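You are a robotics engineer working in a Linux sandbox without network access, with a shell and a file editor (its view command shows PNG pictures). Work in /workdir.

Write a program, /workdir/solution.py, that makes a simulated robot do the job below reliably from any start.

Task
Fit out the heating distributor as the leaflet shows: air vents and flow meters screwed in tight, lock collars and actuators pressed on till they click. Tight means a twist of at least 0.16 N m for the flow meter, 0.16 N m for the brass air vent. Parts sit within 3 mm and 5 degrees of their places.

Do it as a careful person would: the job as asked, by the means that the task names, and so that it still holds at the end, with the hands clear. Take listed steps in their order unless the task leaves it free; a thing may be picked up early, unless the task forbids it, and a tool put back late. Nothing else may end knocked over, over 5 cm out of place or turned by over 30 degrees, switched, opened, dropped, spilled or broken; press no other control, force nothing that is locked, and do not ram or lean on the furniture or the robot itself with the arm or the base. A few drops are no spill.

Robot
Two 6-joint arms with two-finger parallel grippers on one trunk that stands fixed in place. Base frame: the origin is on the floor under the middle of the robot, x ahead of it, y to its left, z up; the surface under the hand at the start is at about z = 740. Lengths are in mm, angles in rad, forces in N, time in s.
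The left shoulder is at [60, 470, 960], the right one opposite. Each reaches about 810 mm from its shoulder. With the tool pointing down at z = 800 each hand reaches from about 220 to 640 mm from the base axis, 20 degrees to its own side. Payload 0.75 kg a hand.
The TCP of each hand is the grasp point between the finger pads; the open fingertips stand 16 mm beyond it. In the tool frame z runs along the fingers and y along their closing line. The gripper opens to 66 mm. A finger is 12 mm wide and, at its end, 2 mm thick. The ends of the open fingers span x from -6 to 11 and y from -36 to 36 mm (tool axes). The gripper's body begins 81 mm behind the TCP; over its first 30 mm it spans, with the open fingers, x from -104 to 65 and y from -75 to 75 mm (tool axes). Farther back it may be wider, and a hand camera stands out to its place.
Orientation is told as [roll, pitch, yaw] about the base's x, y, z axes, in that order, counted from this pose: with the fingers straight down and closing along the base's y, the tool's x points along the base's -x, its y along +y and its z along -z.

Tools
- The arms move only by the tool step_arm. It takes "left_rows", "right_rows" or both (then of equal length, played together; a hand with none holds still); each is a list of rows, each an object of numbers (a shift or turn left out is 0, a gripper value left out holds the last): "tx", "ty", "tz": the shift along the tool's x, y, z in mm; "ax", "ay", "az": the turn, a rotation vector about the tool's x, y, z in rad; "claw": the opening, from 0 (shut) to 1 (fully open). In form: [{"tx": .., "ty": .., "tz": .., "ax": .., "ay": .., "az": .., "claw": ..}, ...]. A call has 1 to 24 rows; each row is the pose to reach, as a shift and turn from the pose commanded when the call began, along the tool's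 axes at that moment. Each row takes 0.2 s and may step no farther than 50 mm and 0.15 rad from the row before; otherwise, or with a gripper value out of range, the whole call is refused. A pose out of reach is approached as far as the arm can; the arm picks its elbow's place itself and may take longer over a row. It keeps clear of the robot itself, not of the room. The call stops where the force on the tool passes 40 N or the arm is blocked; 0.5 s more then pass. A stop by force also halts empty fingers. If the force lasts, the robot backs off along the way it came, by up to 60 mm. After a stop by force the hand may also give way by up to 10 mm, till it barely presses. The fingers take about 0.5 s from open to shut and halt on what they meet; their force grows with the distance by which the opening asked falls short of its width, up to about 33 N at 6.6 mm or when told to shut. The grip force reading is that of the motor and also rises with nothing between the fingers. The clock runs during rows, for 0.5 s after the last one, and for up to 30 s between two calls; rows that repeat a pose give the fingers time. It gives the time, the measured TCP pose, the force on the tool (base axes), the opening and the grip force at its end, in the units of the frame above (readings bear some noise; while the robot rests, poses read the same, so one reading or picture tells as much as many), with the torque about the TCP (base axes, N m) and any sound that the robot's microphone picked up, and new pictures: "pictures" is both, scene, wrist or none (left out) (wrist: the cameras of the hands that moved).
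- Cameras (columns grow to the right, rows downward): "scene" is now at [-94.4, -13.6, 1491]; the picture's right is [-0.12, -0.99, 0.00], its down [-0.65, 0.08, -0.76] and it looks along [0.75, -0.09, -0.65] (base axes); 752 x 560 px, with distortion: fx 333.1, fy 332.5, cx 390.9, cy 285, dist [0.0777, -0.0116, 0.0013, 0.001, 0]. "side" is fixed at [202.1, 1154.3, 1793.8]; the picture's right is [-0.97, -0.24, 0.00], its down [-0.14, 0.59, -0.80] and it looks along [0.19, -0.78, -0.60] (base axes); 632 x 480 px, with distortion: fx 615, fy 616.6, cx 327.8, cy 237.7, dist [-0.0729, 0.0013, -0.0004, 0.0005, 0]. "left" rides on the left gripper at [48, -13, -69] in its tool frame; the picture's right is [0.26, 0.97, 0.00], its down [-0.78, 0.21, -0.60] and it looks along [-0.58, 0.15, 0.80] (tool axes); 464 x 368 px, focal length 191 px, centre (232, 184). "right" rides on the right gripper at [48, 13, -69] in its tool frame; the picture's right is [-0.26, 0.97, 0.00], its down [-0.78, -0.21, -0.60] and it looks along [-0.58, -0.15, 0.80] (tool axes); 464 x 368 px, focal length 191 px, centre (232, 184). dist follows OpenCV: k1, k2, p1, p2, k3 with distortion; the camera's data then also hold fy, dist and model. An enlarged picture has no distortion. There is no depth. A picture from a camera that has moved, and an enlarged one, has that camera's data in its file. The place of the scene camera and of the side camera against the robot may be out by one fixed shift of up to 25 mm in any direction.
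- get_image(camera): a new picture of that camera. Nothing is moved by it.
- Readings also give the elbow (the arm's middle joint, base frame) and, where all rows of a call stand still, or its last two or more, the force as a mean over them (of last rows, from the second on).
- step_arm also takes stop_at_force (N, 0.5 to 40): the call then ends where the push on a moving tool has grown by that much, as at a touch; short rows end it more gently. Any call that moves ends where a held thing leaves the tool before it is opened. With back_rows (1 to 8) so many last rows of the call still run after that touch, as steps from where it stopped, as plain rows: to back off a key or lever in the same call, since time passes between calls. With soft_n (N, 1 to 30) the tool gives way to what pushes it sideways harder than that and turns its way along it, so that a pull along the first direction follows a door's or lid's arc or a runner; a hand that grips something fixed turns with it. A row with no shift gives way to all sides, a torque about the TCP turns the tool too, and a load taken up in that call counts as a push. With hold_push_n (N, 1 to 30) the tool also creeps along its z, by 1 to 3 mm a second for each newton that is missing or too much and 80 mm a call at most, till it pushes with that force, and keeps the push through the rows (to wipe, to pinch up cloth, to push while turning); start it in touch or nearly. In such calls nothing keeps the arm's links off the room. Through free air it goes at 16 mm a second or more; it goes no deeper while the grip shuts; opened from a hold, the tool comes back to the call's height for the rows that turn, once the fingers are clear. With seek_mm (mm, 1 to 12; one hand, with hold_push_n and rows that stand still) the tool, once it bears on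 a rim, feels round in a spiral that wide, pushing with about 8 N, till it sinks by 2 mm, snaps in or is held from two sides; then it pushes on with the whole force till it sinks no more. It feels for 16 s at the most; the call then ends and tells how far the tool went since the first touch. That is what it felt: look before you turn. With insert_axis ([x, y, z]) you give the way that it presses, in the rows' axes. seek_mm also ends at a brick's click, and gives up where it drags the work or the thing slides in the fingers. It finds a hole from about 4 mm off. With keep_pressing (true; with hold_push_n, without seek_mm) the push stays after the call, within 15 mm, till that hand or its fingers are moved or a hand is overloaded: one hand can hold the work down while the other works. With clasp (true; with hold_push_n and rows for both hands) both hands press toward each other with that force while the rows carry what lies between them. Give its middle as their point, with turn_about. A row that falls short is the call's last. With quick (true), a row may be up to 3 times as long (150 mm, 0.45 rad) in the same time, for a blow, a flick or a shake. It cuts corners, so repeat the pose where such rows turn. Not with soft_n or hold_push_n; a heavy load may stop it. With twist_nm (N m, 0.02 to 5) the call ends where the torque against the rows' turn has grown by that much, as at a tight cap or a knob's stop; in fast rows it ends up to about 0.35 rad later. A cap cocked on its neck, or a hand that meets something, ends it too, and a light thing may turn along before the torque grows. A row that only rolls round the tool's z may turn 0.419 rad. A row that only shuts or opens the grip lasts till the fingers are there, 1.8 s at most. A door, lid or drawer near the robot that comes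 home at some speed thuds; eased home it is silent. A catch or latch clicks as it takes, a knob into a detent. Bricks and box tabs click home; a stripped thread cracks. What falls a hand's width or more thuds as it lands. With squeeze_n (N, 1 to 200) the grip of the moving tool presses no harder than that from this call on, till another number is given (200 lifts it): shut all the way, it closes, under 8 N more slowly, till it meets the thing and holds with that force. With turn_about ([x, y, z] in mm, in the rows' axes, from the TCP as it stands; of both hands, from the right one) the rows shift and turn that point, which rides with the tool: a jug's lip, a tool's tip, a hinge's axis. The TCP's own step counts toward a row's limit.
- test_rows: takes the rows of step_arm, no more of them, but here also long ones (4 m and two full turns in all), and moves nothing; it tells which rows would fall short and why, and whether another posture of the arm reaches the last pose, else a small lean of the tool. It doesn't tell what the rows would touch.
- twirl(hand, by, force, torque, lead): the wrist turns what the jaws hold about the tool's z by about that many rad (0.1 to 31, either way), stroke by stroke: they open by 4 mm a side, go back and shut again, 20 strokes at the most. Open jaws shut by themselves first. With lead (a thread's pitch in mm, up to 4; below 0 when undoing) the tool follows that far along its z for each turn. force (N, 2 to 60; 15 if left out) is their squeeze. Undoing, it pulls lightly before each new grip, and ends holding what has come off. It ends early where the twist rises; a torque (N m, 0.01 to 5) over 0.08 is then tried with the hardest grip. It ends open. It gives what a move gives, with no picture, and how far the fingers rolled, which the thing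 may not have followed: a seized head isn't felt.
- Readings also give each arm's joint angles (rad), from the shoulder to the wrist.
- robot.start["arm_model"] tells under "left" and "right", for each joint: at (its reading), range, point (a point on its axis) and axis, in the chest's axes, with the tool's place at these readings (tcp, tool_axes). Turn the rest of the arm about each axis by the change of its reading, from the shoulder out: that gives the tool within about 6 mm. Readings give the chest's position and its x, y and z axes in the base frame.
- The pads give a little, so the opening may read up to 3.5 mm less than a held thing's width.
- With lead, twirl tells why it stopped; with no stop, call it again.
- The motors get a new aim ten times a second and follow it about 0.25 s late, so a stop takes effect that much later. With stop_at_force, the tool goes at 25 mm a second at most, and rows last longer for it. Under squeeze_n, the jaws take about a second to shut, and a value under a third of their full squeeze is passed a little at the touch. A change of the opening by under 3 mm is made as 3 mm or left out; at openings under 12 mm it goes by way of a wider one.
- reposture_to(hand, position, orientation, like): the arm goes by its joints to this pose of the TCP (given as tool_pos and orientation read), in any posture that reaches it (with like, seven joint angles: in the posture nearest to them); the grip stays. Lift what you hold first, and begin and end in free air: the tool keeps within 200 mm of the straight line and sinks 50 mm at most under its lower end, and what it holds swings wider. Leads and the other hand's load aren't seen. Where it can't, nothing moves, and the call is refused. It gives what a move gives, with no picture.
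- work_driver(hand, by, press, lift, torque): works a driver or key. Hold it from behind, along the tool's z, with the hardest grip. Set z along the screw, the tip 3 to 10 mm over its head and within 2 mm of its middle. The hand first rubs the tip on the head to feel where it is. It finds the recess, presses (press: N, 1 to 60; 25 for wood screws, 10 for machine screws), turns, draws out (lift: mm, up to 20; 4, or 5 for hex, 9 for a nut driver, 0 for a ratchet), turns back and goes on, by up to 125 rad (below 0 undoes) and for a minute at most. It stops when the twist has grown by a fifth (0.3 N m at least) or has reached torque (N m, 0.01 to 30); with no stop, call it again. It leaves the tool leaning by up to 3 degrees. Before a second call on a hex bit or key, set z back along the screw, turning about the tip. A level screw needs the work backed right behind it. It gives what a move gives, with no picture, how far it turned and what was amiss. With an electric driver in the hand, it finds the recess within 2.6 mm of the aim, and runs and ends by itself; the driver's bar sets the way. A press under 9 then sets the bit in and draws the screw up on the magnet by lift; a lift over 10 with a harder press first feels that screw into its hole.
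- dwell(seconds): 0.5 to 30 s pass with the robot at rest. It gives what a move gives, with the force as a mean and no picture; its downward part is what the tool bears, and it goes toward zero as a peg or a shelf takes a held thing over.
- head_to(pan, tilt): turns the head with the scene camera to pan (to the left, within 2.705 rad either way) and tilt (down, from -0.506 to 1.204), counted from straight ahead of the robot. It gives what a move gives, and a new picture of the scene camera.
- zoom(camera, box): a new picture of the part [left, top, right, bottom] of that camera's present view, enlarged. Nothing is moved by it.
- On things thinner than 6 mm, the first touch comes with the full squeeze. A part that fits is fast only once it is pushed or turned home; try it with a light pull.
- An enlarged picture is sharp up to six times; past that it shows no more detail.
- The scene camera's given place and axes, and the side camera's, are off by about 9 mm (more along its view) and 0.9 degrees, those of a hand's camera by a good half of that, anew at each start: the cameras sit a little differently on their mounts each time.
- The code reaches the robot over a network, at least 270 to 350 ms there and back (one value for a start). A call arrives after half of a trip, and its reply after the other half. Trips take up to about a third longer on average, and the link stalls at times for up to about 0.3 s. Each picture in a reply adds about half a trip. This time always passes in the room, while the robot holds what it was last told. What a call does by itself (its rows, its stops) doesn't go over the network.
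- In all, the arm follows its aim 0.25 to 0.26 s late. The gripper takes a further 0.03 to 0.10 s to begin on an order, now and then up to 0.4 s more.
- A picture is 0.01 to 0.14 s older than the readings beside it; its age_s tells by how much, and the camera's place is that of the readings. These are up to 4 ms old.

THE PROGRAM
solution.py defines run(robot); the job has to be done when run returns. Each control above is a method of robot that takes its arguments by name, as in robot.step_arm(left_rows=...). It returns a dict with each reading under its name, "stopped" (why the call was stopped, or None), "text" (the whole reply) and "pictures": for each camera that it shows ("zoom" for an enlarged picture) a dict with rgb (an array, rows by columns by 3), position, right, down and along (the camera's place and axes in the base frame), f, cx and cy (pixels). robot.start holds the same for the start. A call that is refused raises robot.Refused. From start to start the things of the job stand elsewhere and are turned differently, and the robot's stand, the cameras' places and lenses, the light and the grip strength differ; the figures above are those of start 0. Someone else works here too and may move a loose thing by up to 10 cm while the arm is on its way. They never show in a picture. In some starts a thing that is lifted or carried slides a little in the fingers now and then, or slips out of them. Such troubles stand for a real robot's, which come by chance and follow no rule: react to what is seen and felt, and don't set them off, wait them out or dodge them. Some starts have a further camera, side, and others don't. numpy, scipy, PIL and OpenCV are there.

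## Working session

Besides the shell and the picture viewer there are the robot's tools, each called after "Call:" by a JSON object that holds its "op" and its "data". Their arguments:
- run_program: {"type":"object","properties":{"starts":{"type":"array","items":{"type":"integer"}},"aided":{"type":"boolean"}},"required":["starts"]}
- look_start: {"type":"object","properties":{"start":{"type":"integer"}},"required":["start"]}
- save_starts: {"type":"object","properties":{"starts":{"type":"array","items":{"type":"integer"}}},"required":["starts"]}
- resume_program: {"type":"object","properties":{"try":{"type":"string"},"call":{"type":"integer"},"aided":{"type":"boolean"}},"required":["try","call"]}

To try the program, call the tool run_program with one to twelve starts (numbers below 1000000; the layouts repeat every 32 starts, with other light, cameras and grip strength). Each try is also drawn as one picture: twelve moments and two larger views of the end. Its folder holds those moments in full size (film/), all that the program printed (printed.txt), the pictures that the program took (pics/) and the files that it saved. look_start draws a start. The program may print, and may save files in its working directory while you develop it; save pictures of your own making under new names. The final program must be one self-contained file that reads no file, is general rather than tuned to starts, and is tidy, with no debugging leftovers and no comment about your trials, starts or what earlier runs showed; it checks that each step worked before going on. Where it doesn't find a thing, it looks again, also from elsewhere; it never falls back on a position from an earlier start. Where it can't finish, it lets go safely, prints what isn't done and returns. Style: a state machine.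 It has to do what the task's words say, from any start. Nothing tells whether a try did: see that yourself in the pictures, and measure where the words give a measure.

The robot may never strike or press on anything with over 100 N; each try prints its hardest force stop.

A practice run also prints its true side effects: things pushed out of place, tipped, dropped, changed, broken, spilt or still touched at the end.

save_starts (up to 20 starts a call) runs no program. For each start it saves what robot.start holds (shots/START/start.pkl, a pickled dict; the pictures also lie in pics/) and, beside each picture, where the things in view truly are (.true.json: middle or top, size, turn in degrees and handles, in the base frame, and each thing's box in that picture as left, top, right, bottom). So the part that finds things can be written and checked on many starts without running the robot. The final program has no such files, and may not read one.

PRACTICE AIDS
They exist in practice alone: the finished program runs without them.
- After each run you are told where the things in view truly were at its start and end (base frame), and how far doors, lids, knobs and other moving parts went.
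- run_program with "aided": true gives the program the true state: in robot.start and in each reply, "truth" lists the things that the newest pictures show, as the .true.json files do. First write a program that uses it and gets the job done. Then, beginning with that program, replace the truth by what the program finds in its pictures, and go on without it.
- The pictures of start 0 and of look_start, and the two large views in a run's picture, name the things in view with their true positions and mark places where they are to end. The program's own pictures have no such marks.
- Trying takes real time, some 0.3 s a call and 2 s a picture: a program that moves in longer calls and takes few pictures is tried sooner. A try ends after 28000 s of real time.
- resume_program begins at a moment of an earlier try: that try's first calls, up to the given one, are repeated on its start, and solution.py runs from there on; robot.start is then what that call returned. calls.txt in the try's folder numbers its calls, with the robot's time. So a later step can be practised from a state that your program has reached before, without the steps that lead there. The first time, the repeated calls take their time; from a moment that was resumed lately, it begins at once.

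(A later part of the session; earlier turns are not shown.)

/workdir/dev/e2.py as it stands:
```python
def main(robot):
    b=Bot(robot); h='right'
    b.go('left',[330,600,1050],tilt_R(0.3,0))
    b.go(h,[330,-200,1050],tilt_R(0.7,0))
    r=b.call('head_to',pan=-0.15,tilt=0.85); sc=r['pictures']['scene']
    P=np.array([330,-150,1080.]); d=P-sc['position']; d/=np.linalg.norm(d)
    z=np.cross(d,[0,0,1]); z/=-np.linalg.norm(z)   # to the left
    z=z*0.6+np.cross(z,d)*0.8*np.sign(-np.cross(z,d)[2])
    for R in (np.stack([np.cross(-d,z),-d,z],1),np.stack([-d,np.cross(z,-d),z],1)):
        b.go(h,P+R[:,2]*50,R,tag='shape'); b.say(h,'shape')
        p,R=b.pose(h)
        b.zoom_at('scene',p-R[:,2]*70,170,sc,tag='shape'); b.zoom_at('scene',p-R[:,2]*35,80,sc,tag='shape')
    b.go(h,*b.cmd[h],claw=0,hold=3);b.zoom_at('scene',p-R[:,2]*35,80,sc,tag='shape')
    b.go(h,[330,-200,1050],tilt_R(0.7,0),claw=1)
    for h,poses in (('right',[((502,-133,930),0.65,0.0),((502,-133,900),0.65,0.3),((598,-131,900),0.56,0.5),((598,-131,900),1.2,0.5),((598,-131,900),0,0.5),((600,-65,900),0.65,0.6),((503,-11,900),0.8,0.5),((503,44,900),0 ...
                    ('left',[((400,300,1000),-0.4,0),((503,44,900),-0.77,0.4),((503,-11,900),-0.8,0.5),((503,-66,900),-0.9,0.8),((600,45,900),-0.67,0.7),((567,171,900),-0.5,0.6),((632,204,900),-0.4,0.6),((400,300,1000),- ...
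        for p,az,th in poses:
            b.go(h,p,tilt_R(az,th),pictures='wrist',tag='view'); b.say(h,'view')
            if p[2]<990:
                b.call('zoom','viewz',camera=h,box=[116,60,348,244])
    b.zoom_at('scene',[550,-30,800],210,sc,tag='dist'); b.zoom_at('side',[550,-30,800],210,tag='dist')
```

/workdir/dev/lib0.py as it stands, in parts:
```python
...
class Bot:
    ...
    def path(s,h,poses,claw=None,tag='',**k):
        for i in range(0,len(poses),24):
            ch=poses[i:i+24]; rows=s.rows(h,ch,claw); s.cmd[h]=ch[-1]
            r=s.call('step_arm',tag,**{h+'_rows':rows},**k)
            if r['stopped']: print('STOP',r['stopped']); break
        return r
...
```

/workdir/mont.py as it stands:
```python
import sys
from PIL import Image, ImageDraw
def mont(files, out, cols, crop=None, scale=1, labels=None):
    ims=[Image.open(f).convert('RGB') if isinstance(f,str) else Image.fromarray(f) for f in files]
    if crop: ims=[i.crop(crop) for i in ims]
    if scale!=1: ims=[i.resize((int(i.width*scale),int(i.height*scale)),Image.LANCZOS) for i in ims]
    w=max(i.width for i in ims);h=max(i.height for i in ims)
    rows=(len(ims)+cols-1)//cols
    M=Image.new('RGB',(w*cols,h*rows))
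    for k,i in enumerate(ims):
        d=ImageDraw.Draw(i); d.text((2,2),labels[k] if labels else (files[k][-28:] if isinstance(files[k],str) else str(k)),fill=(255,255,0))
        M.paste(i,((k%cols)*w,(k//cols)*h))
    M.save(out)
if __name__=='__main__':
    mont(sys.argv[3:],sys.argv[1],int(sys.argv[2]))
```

```bash
cd /workdir; cat > dev/lg.py <<'EOF'
import pickle, cv2, numpy as np, glob, sys
sys.path.insert(0,'/workdir')
from mont import mont
def load(run):
    d=run if '/' in str(run) else glob.glob(f'/workdir/runs/{int(run):03d}_*')[0]
    L=pickle.load(open(d+'/log.pkl','rb'))
    for r in L:
        for p in r.get('pictures',{}).values(): p['rgb']=cv2.imdecode(p['rgb'],1)
    return L
def pics(L,tag): return [p for r in L if r['tag']==tag for p in r['pictures'].values()]
EOF
cd dev; python3 -c "
from lg import *
L=load(4)
mont([p['rgb'] for p in pics(L,'shape')],'../m.png',3,scale=0.85)
mont([p['rgb'] for p in pics(L,'view')],'../m2.png',4)
"; head -12 ../runs/004_start0/printed.txt | cut -c1-200
```

```text
shape t 7.5 pos [ 312.8 -115.  1054.9] err [-1.01 -1.42  5.09] [-0.25 -0.95  0.47] F [1.0, 0.4, 3.9] T [-0.08, 0.07, 0.17] w 65.9 0.0 q [0.586, 0.101, 0.0, 1.723, 0.948, 1.283, -0.723]
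shape t 12.0 pos [ 313.4 -114.4 1053.3] err [-0.41 -0.82  3.49] [ 0.4  -0.87  0.57] F [-2.6, -1.5, 1.2] T [-0.03, -0.15, -0.1] w 65.9 0.0 q [0.585, 0.108, 0.0, 1.728, 0.963, 1.281, 0.829]
view t 20.9 pos [ 500.5 -133.4  932.8] err [-1.5 -0.4  2.8] [ 0.09  0.07 -0.17] F [-12.4, -7.8, -3.1] T [0.16, -0.13, 0.01] w 65.9 0.2 q [0.653, 0.785, 0.0, 0.775, 0.002, 1.581, 0.003]
view t 23.0 pos [ 500.3 -133.5  884.7] err [ -1.7  -0.5 -15.3] [-1.15  1.79 -0.18] F [10.6, 7.9, -1.4] T [-0.14, 0.1, -0.02] w 65.9 0.0 q [0.651, 0.6, 0.0, 1.299, 0.002, 0.981, 0.002]
view t 25.1 pos [ 594.6 -131.2  901.2] err [-3.4 -0.2  1.2] [-0.25  0.59  0.17] F [-10.1, -4.7, 0.4] T [-0.16, 0.24, -0.01] w 65.9 0.1 q [0.564, 0.738, 0.0, 1.047, 0.002, 0.867, 0.0]
view t 27.7 pos [ 597.5 -130.5  902.3] err [-0.5  0.5  2.3] [-0.   -0.16 -0.03] F [-14.3, -7.0, -0.7] T [0.07, -0.22, -0.08] w 65.9 0.1 q [0.463, 0.841, 0.0, 0.857, 0.37, 1.086, -0.853]
view t 31.4 pos [ 598.6 -131.7  902. ] err [ 0.6 -0.7  2. ] [0.55 0.06 0.19] F [-11.7, -10.0, -1.1] T [0.22, -0.14, 0.07] w 65.9 0.1 q [0.649, 0.819, 0.0, 0.901, -0.335, 1.033, 0.764]
view t 34.1 pos [597.4 -65.1 901.2] err [-2.6 -0.1  1.2] [-0.43  0.25  0.04] F [-12.2, -8.2, -0.1] T [-0.23, 0.18, -0.03] w 65.9 0.0 q [0.646, 0.853, 0.0, 0.871, 0.0, 0.826, -0.007]
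view t 36.2 pos [504.7 -12.  879.7] err [  1.7  -1.  -20.3] [-0.96  1.07 -0.  ] F [11.8, 11.2, -1.8] T [0.19, -0.17, 0.01] w 65.9 0.0 q [0.799, 0.794, 0.0, 1.014, 0.002, 0.859, -0.002]
view t 38.3 pos [502.3  42.2 901.1] err [-0.7 -1.8  1.1] [-0.52  0.45 -0.06] F [-9.5, -10.7, 0.7] T [-0.15, 0.2, 0.04] w 65.9 0.1 q [0.859, 0.808, 0.0, 0.995, 0.002, 0.651, -0.002]
view t 40.4 pos [596.7 -11.  900.5] err [-3.3 -1.   0.5] [-0.41  0.48  0.23] F [-10.6, -11.0, 1.7] T [-0.15, 0.25, -0.01] w 65.9 0.0 q [0.709, 0.89, 0.0, 0.885, -0.005, 0.576, 0.009]
view t 43.2 pos [ 490.5 -181.2  868.1] err [ -0.5   1.8 -11.9] [-0.63  1.09  0.18] F [7.3, 5.9, -1.6] T [-0.16, 0.21, 0.04] w 65.9 0.0 q [0.588, 0.389, 0.0, 1.822, 0.026, 0.354, -0.038]
```

View /workdir/m.png

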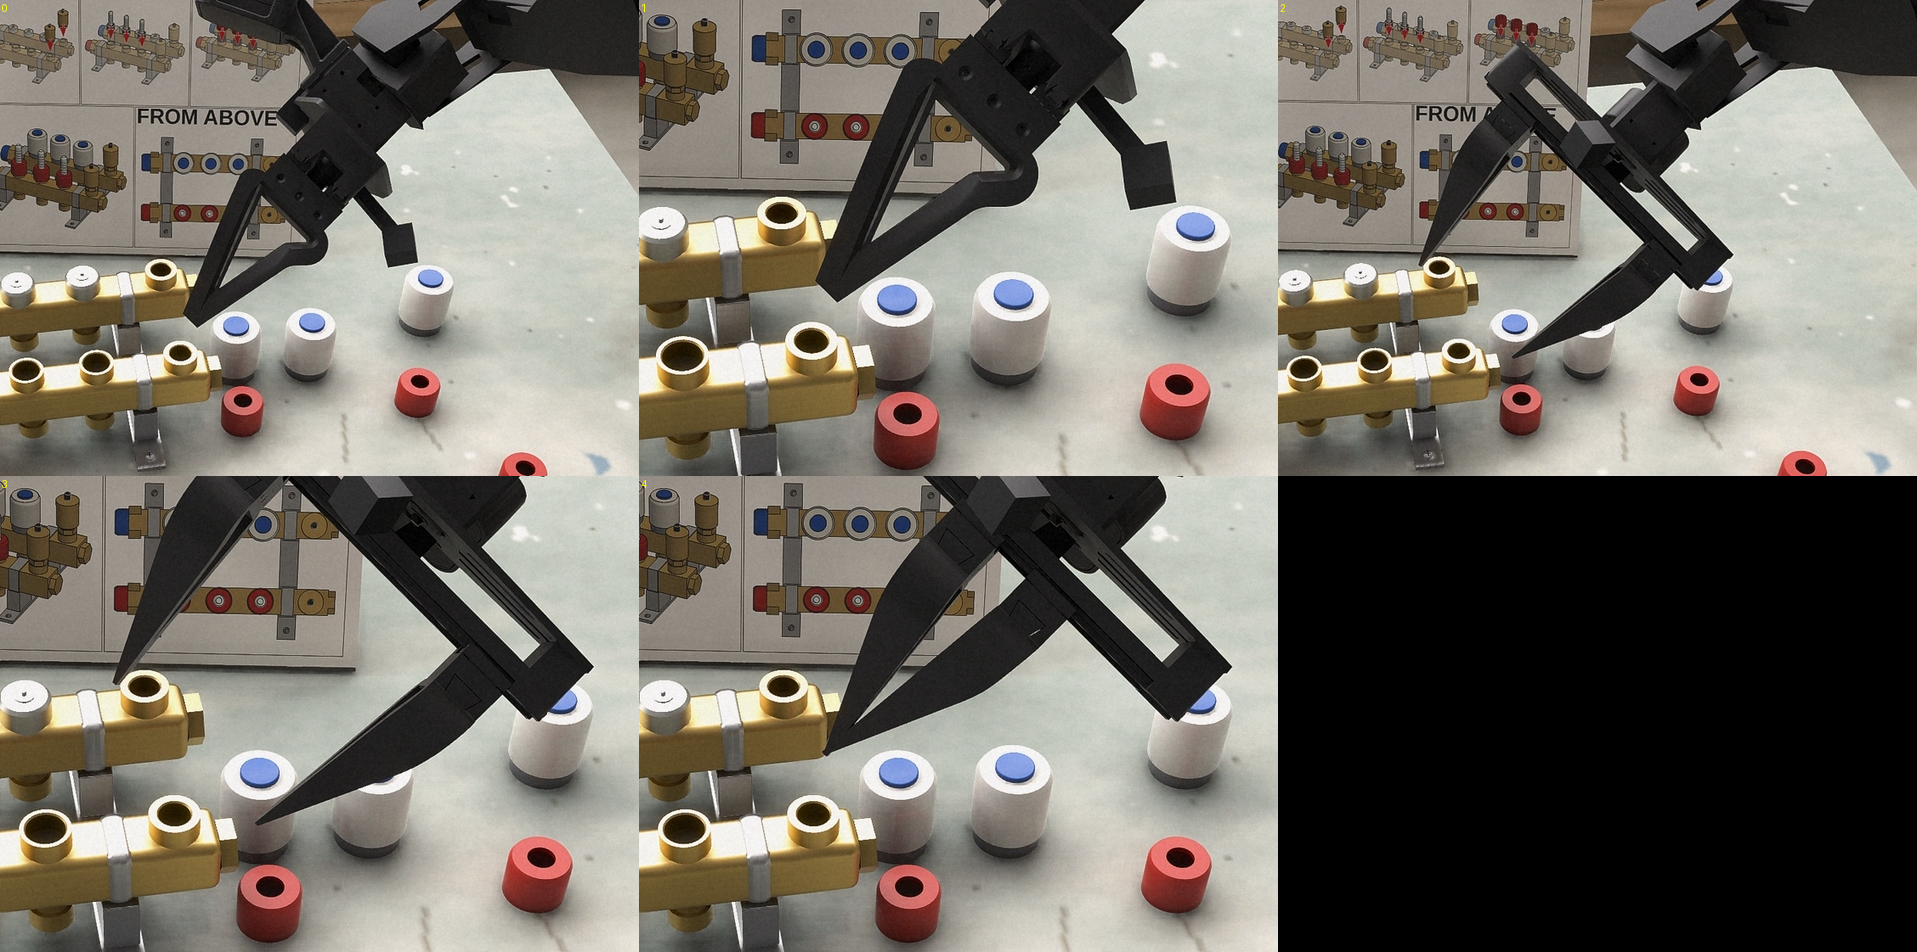

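View /workdir/m2.png

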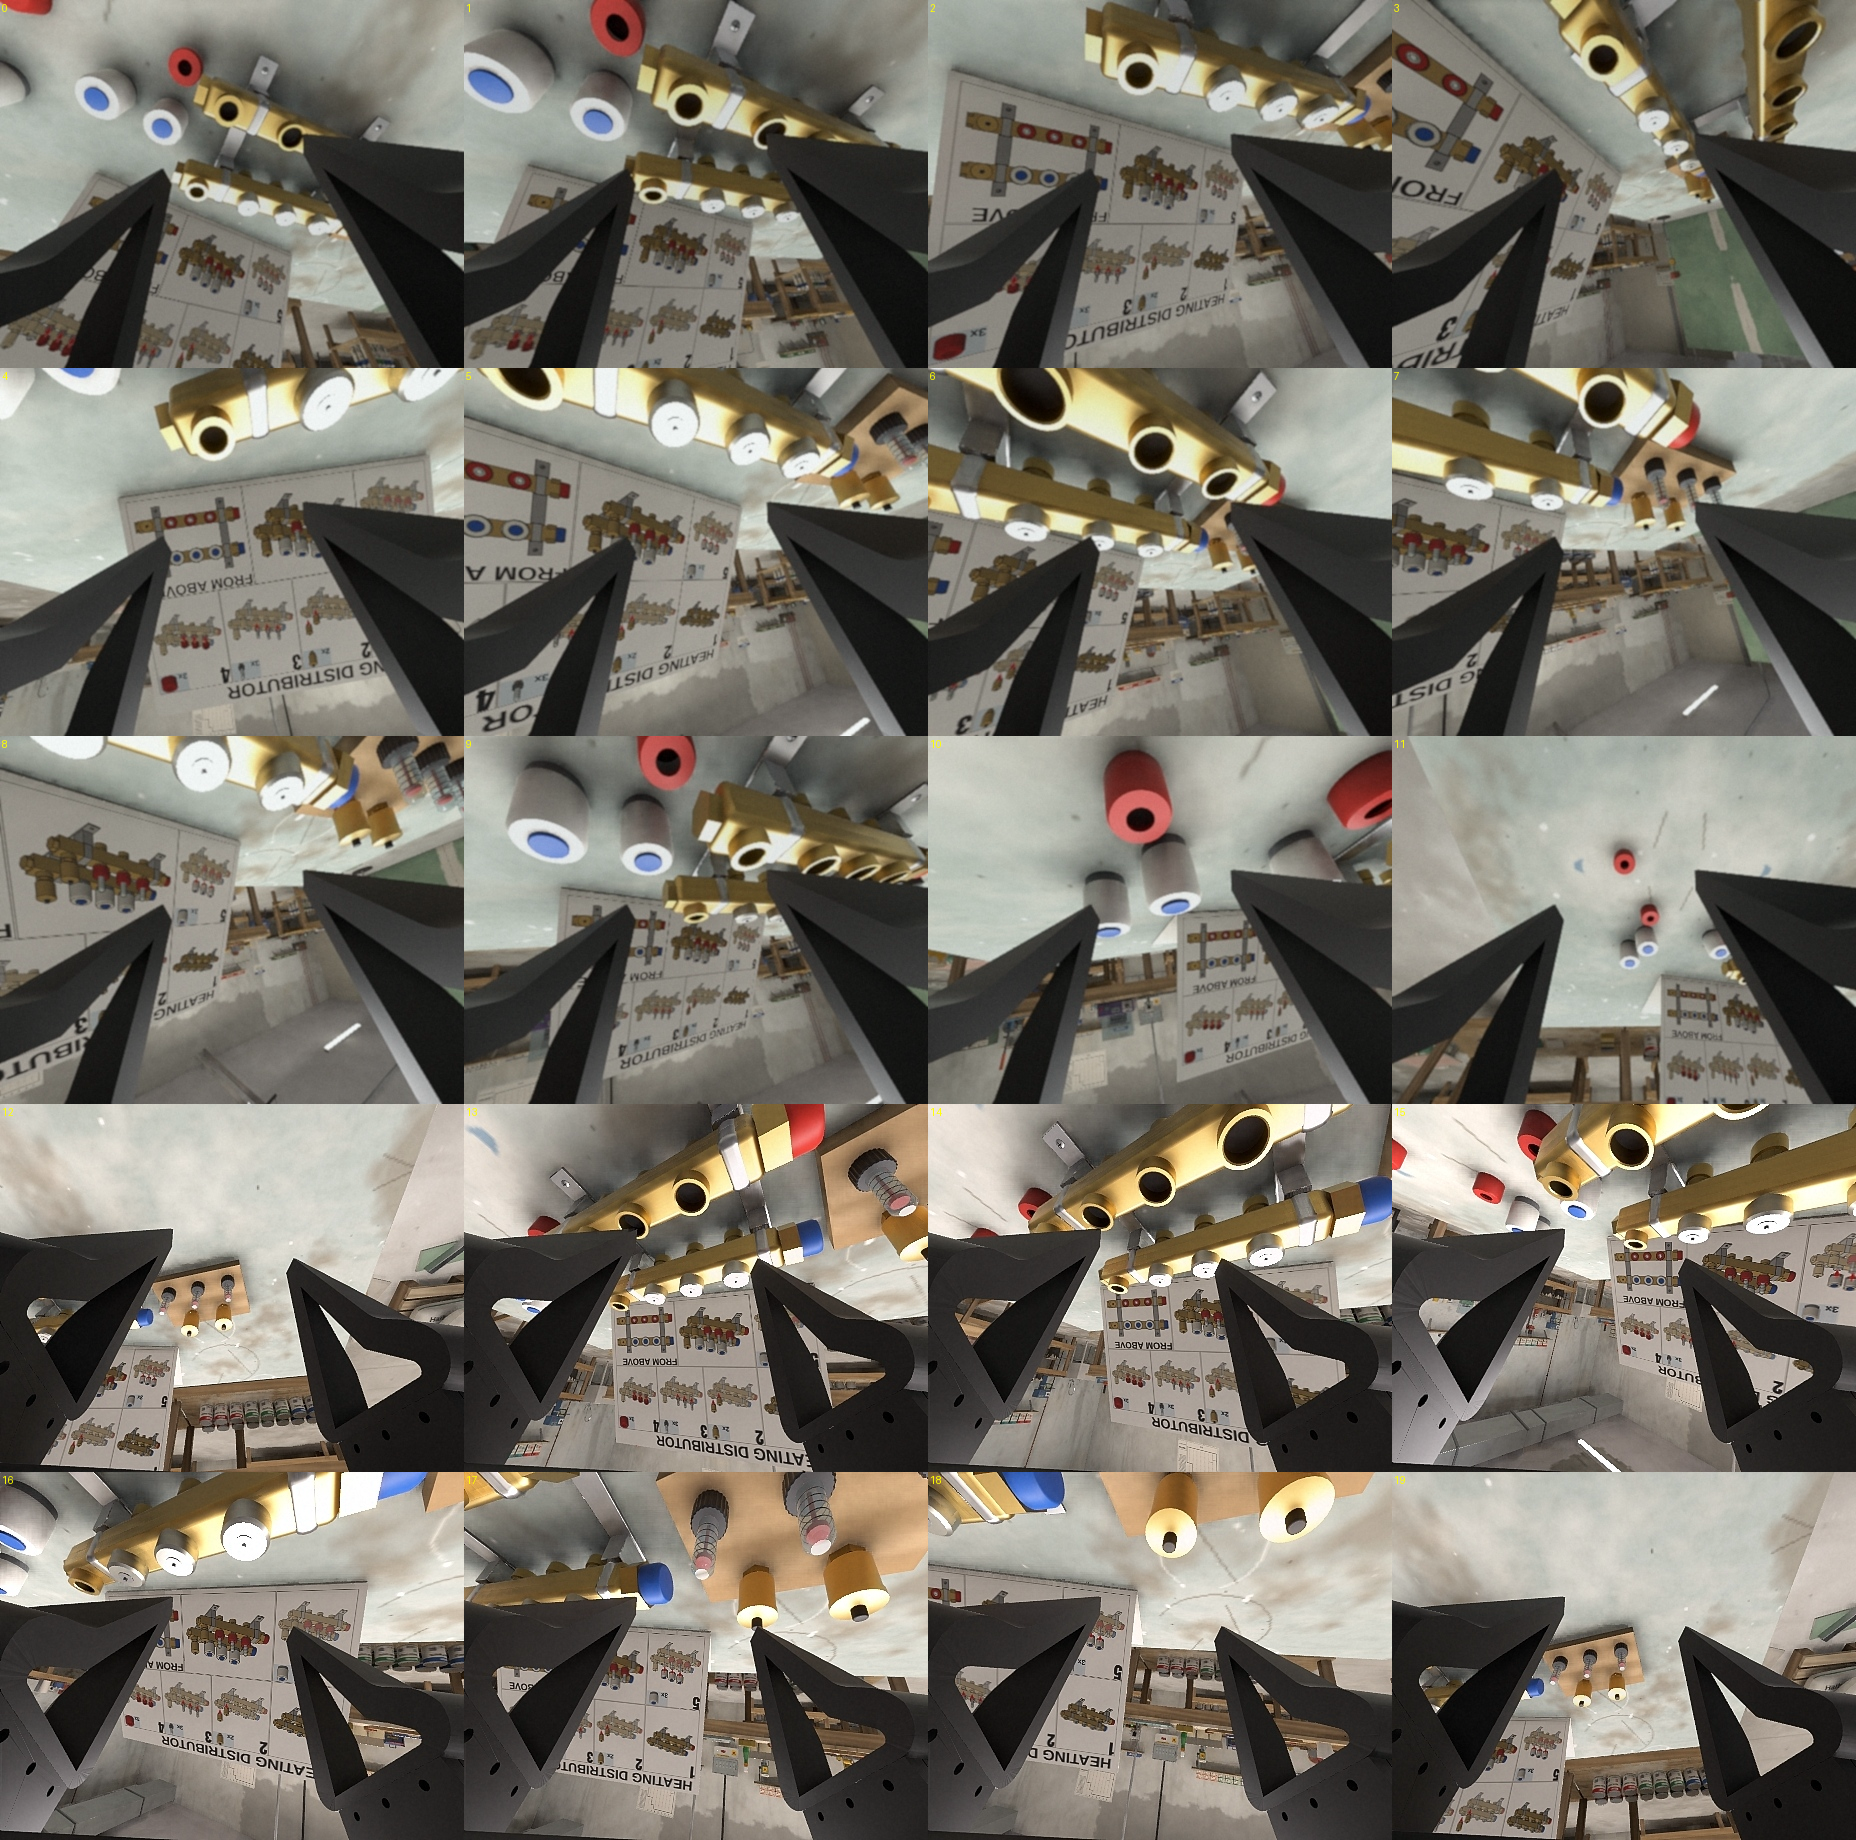

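```bash
cd /workdir/dev; cat > prof.py <<'EOF'
from lg import *
from scipy.spatial.transform import Rotation as Rot
R0=np.diag([-1.,1,-1])
L=load(4)
recs=[r for r in L if r['tag']=='shape' and r['pictures']]
outs=[]
for r,ax,S,rng in zip(recs,(0,0,1,1,1),(3,6,3,6,6),((-130,90,-220,30),(-40,70,-100,25),(-110,110,-220,30),(-55,55,-100,25),(-55,55,-100,25))):
    c=r['pictures']['zoom']; l=r['last']; p=np.array(l['right_tool_pos']);R=Rot.from_euler('xyz',l['right_orientation']).as_matrix()@R0
    us=np.arange(rng[0],rng[1],1/S); zs=np.arange(rng[2],rng[3],1/S)
    P=p+us[None,:,None]*R[:,ax]+zs[:,None,None]*R[:,2]-c['position']
    q=P@np.array([c['right'],c['down'],c['along']]).T
    o=cv2.remap(c['rgb'],(q[...,0]/q[...,2]*c['f']+c['cx']).astype('f4'),(q[...,1]/q[...,2]*c['f']+c['cy']).astype('f4'),1)
    o=(255*(o/255.)**0.6).astype('u1')
    st=10 if S==6 else 20
    g=o.copy()
    for u in range(-200,200,st):
        x=int((u-rng[0])*S); cv2.line(g,(x,0),(x,2000),(0,255,255),1); cv2.putText(o,str(u),(x,12),0,0.35,(255,0,0))
    for z in range(-220,40,st):
        y=int((z-rng[2])*S); cv2.line(g,(0,y),(2000,y),(0,255,255),1); cv2.putText(o,str(z),(0,y),0,0.35,(255,0,0))
    outs.append(cv2.addWeighted(o,.7,g,.3,0))
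mont(outs,'../m.png',3)
EOF
python3 prof.py
```

```text
(no output)
```

View /workdir/m.png

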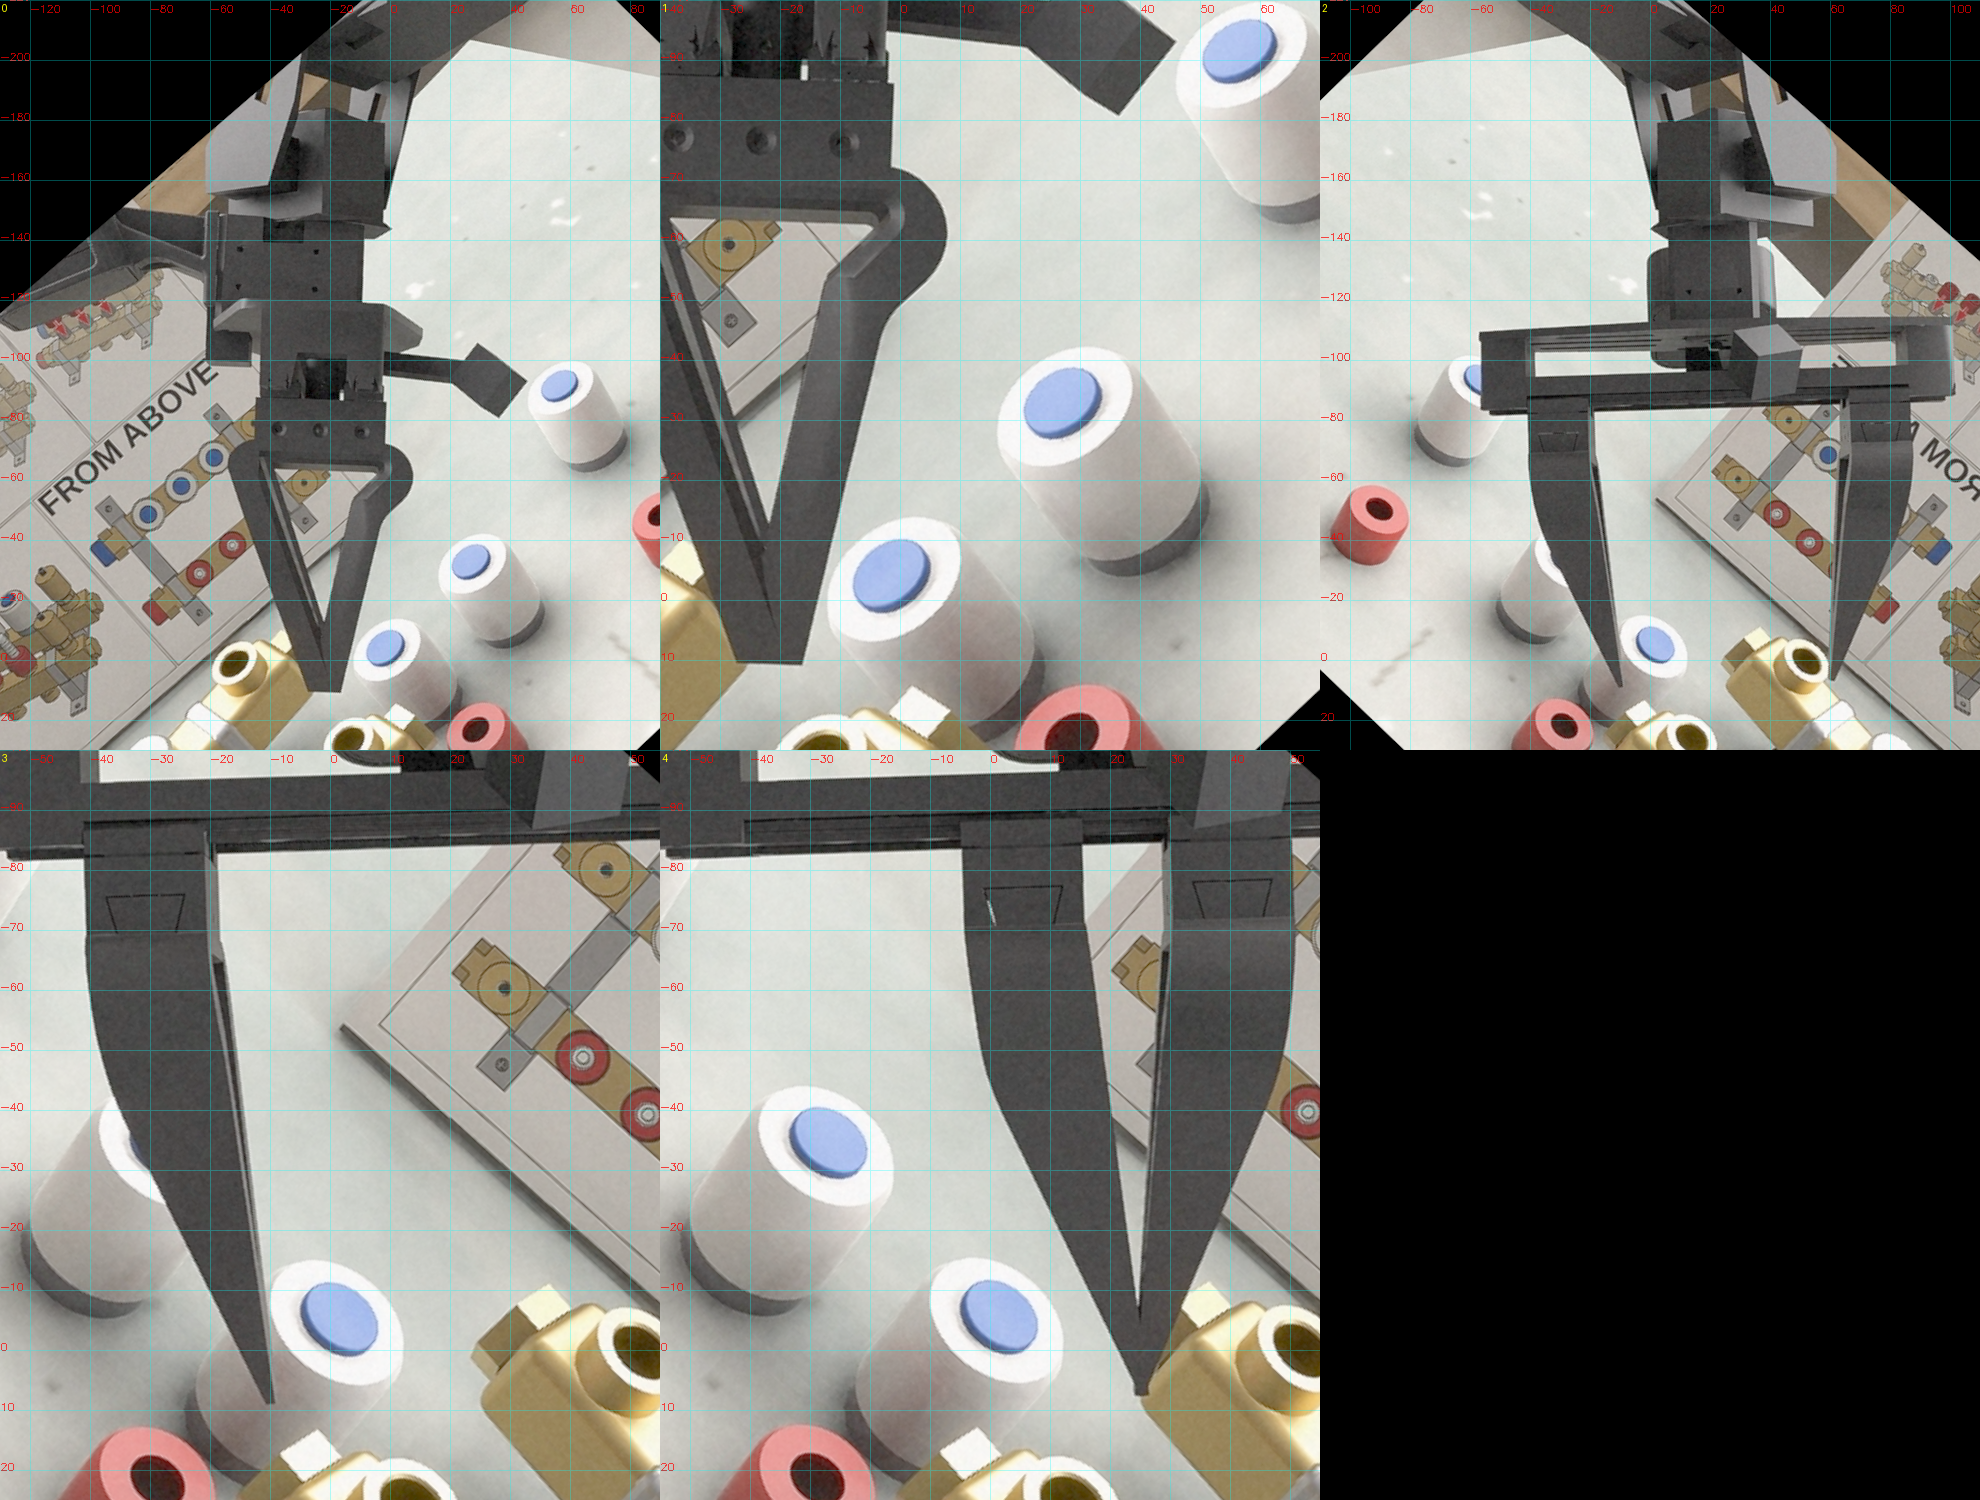

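```bash
cd /workdir/dev; python3 -c "
from lg import *
L=load(4)
z=pics(L,'viewz')
mont([z[i]['rgb'][::-1,::-1].copy() for i in (0,2,6,10,11,12,14,15,16)],'../m.png',3,scale=1.3)
"
```

```text
(no output)
```

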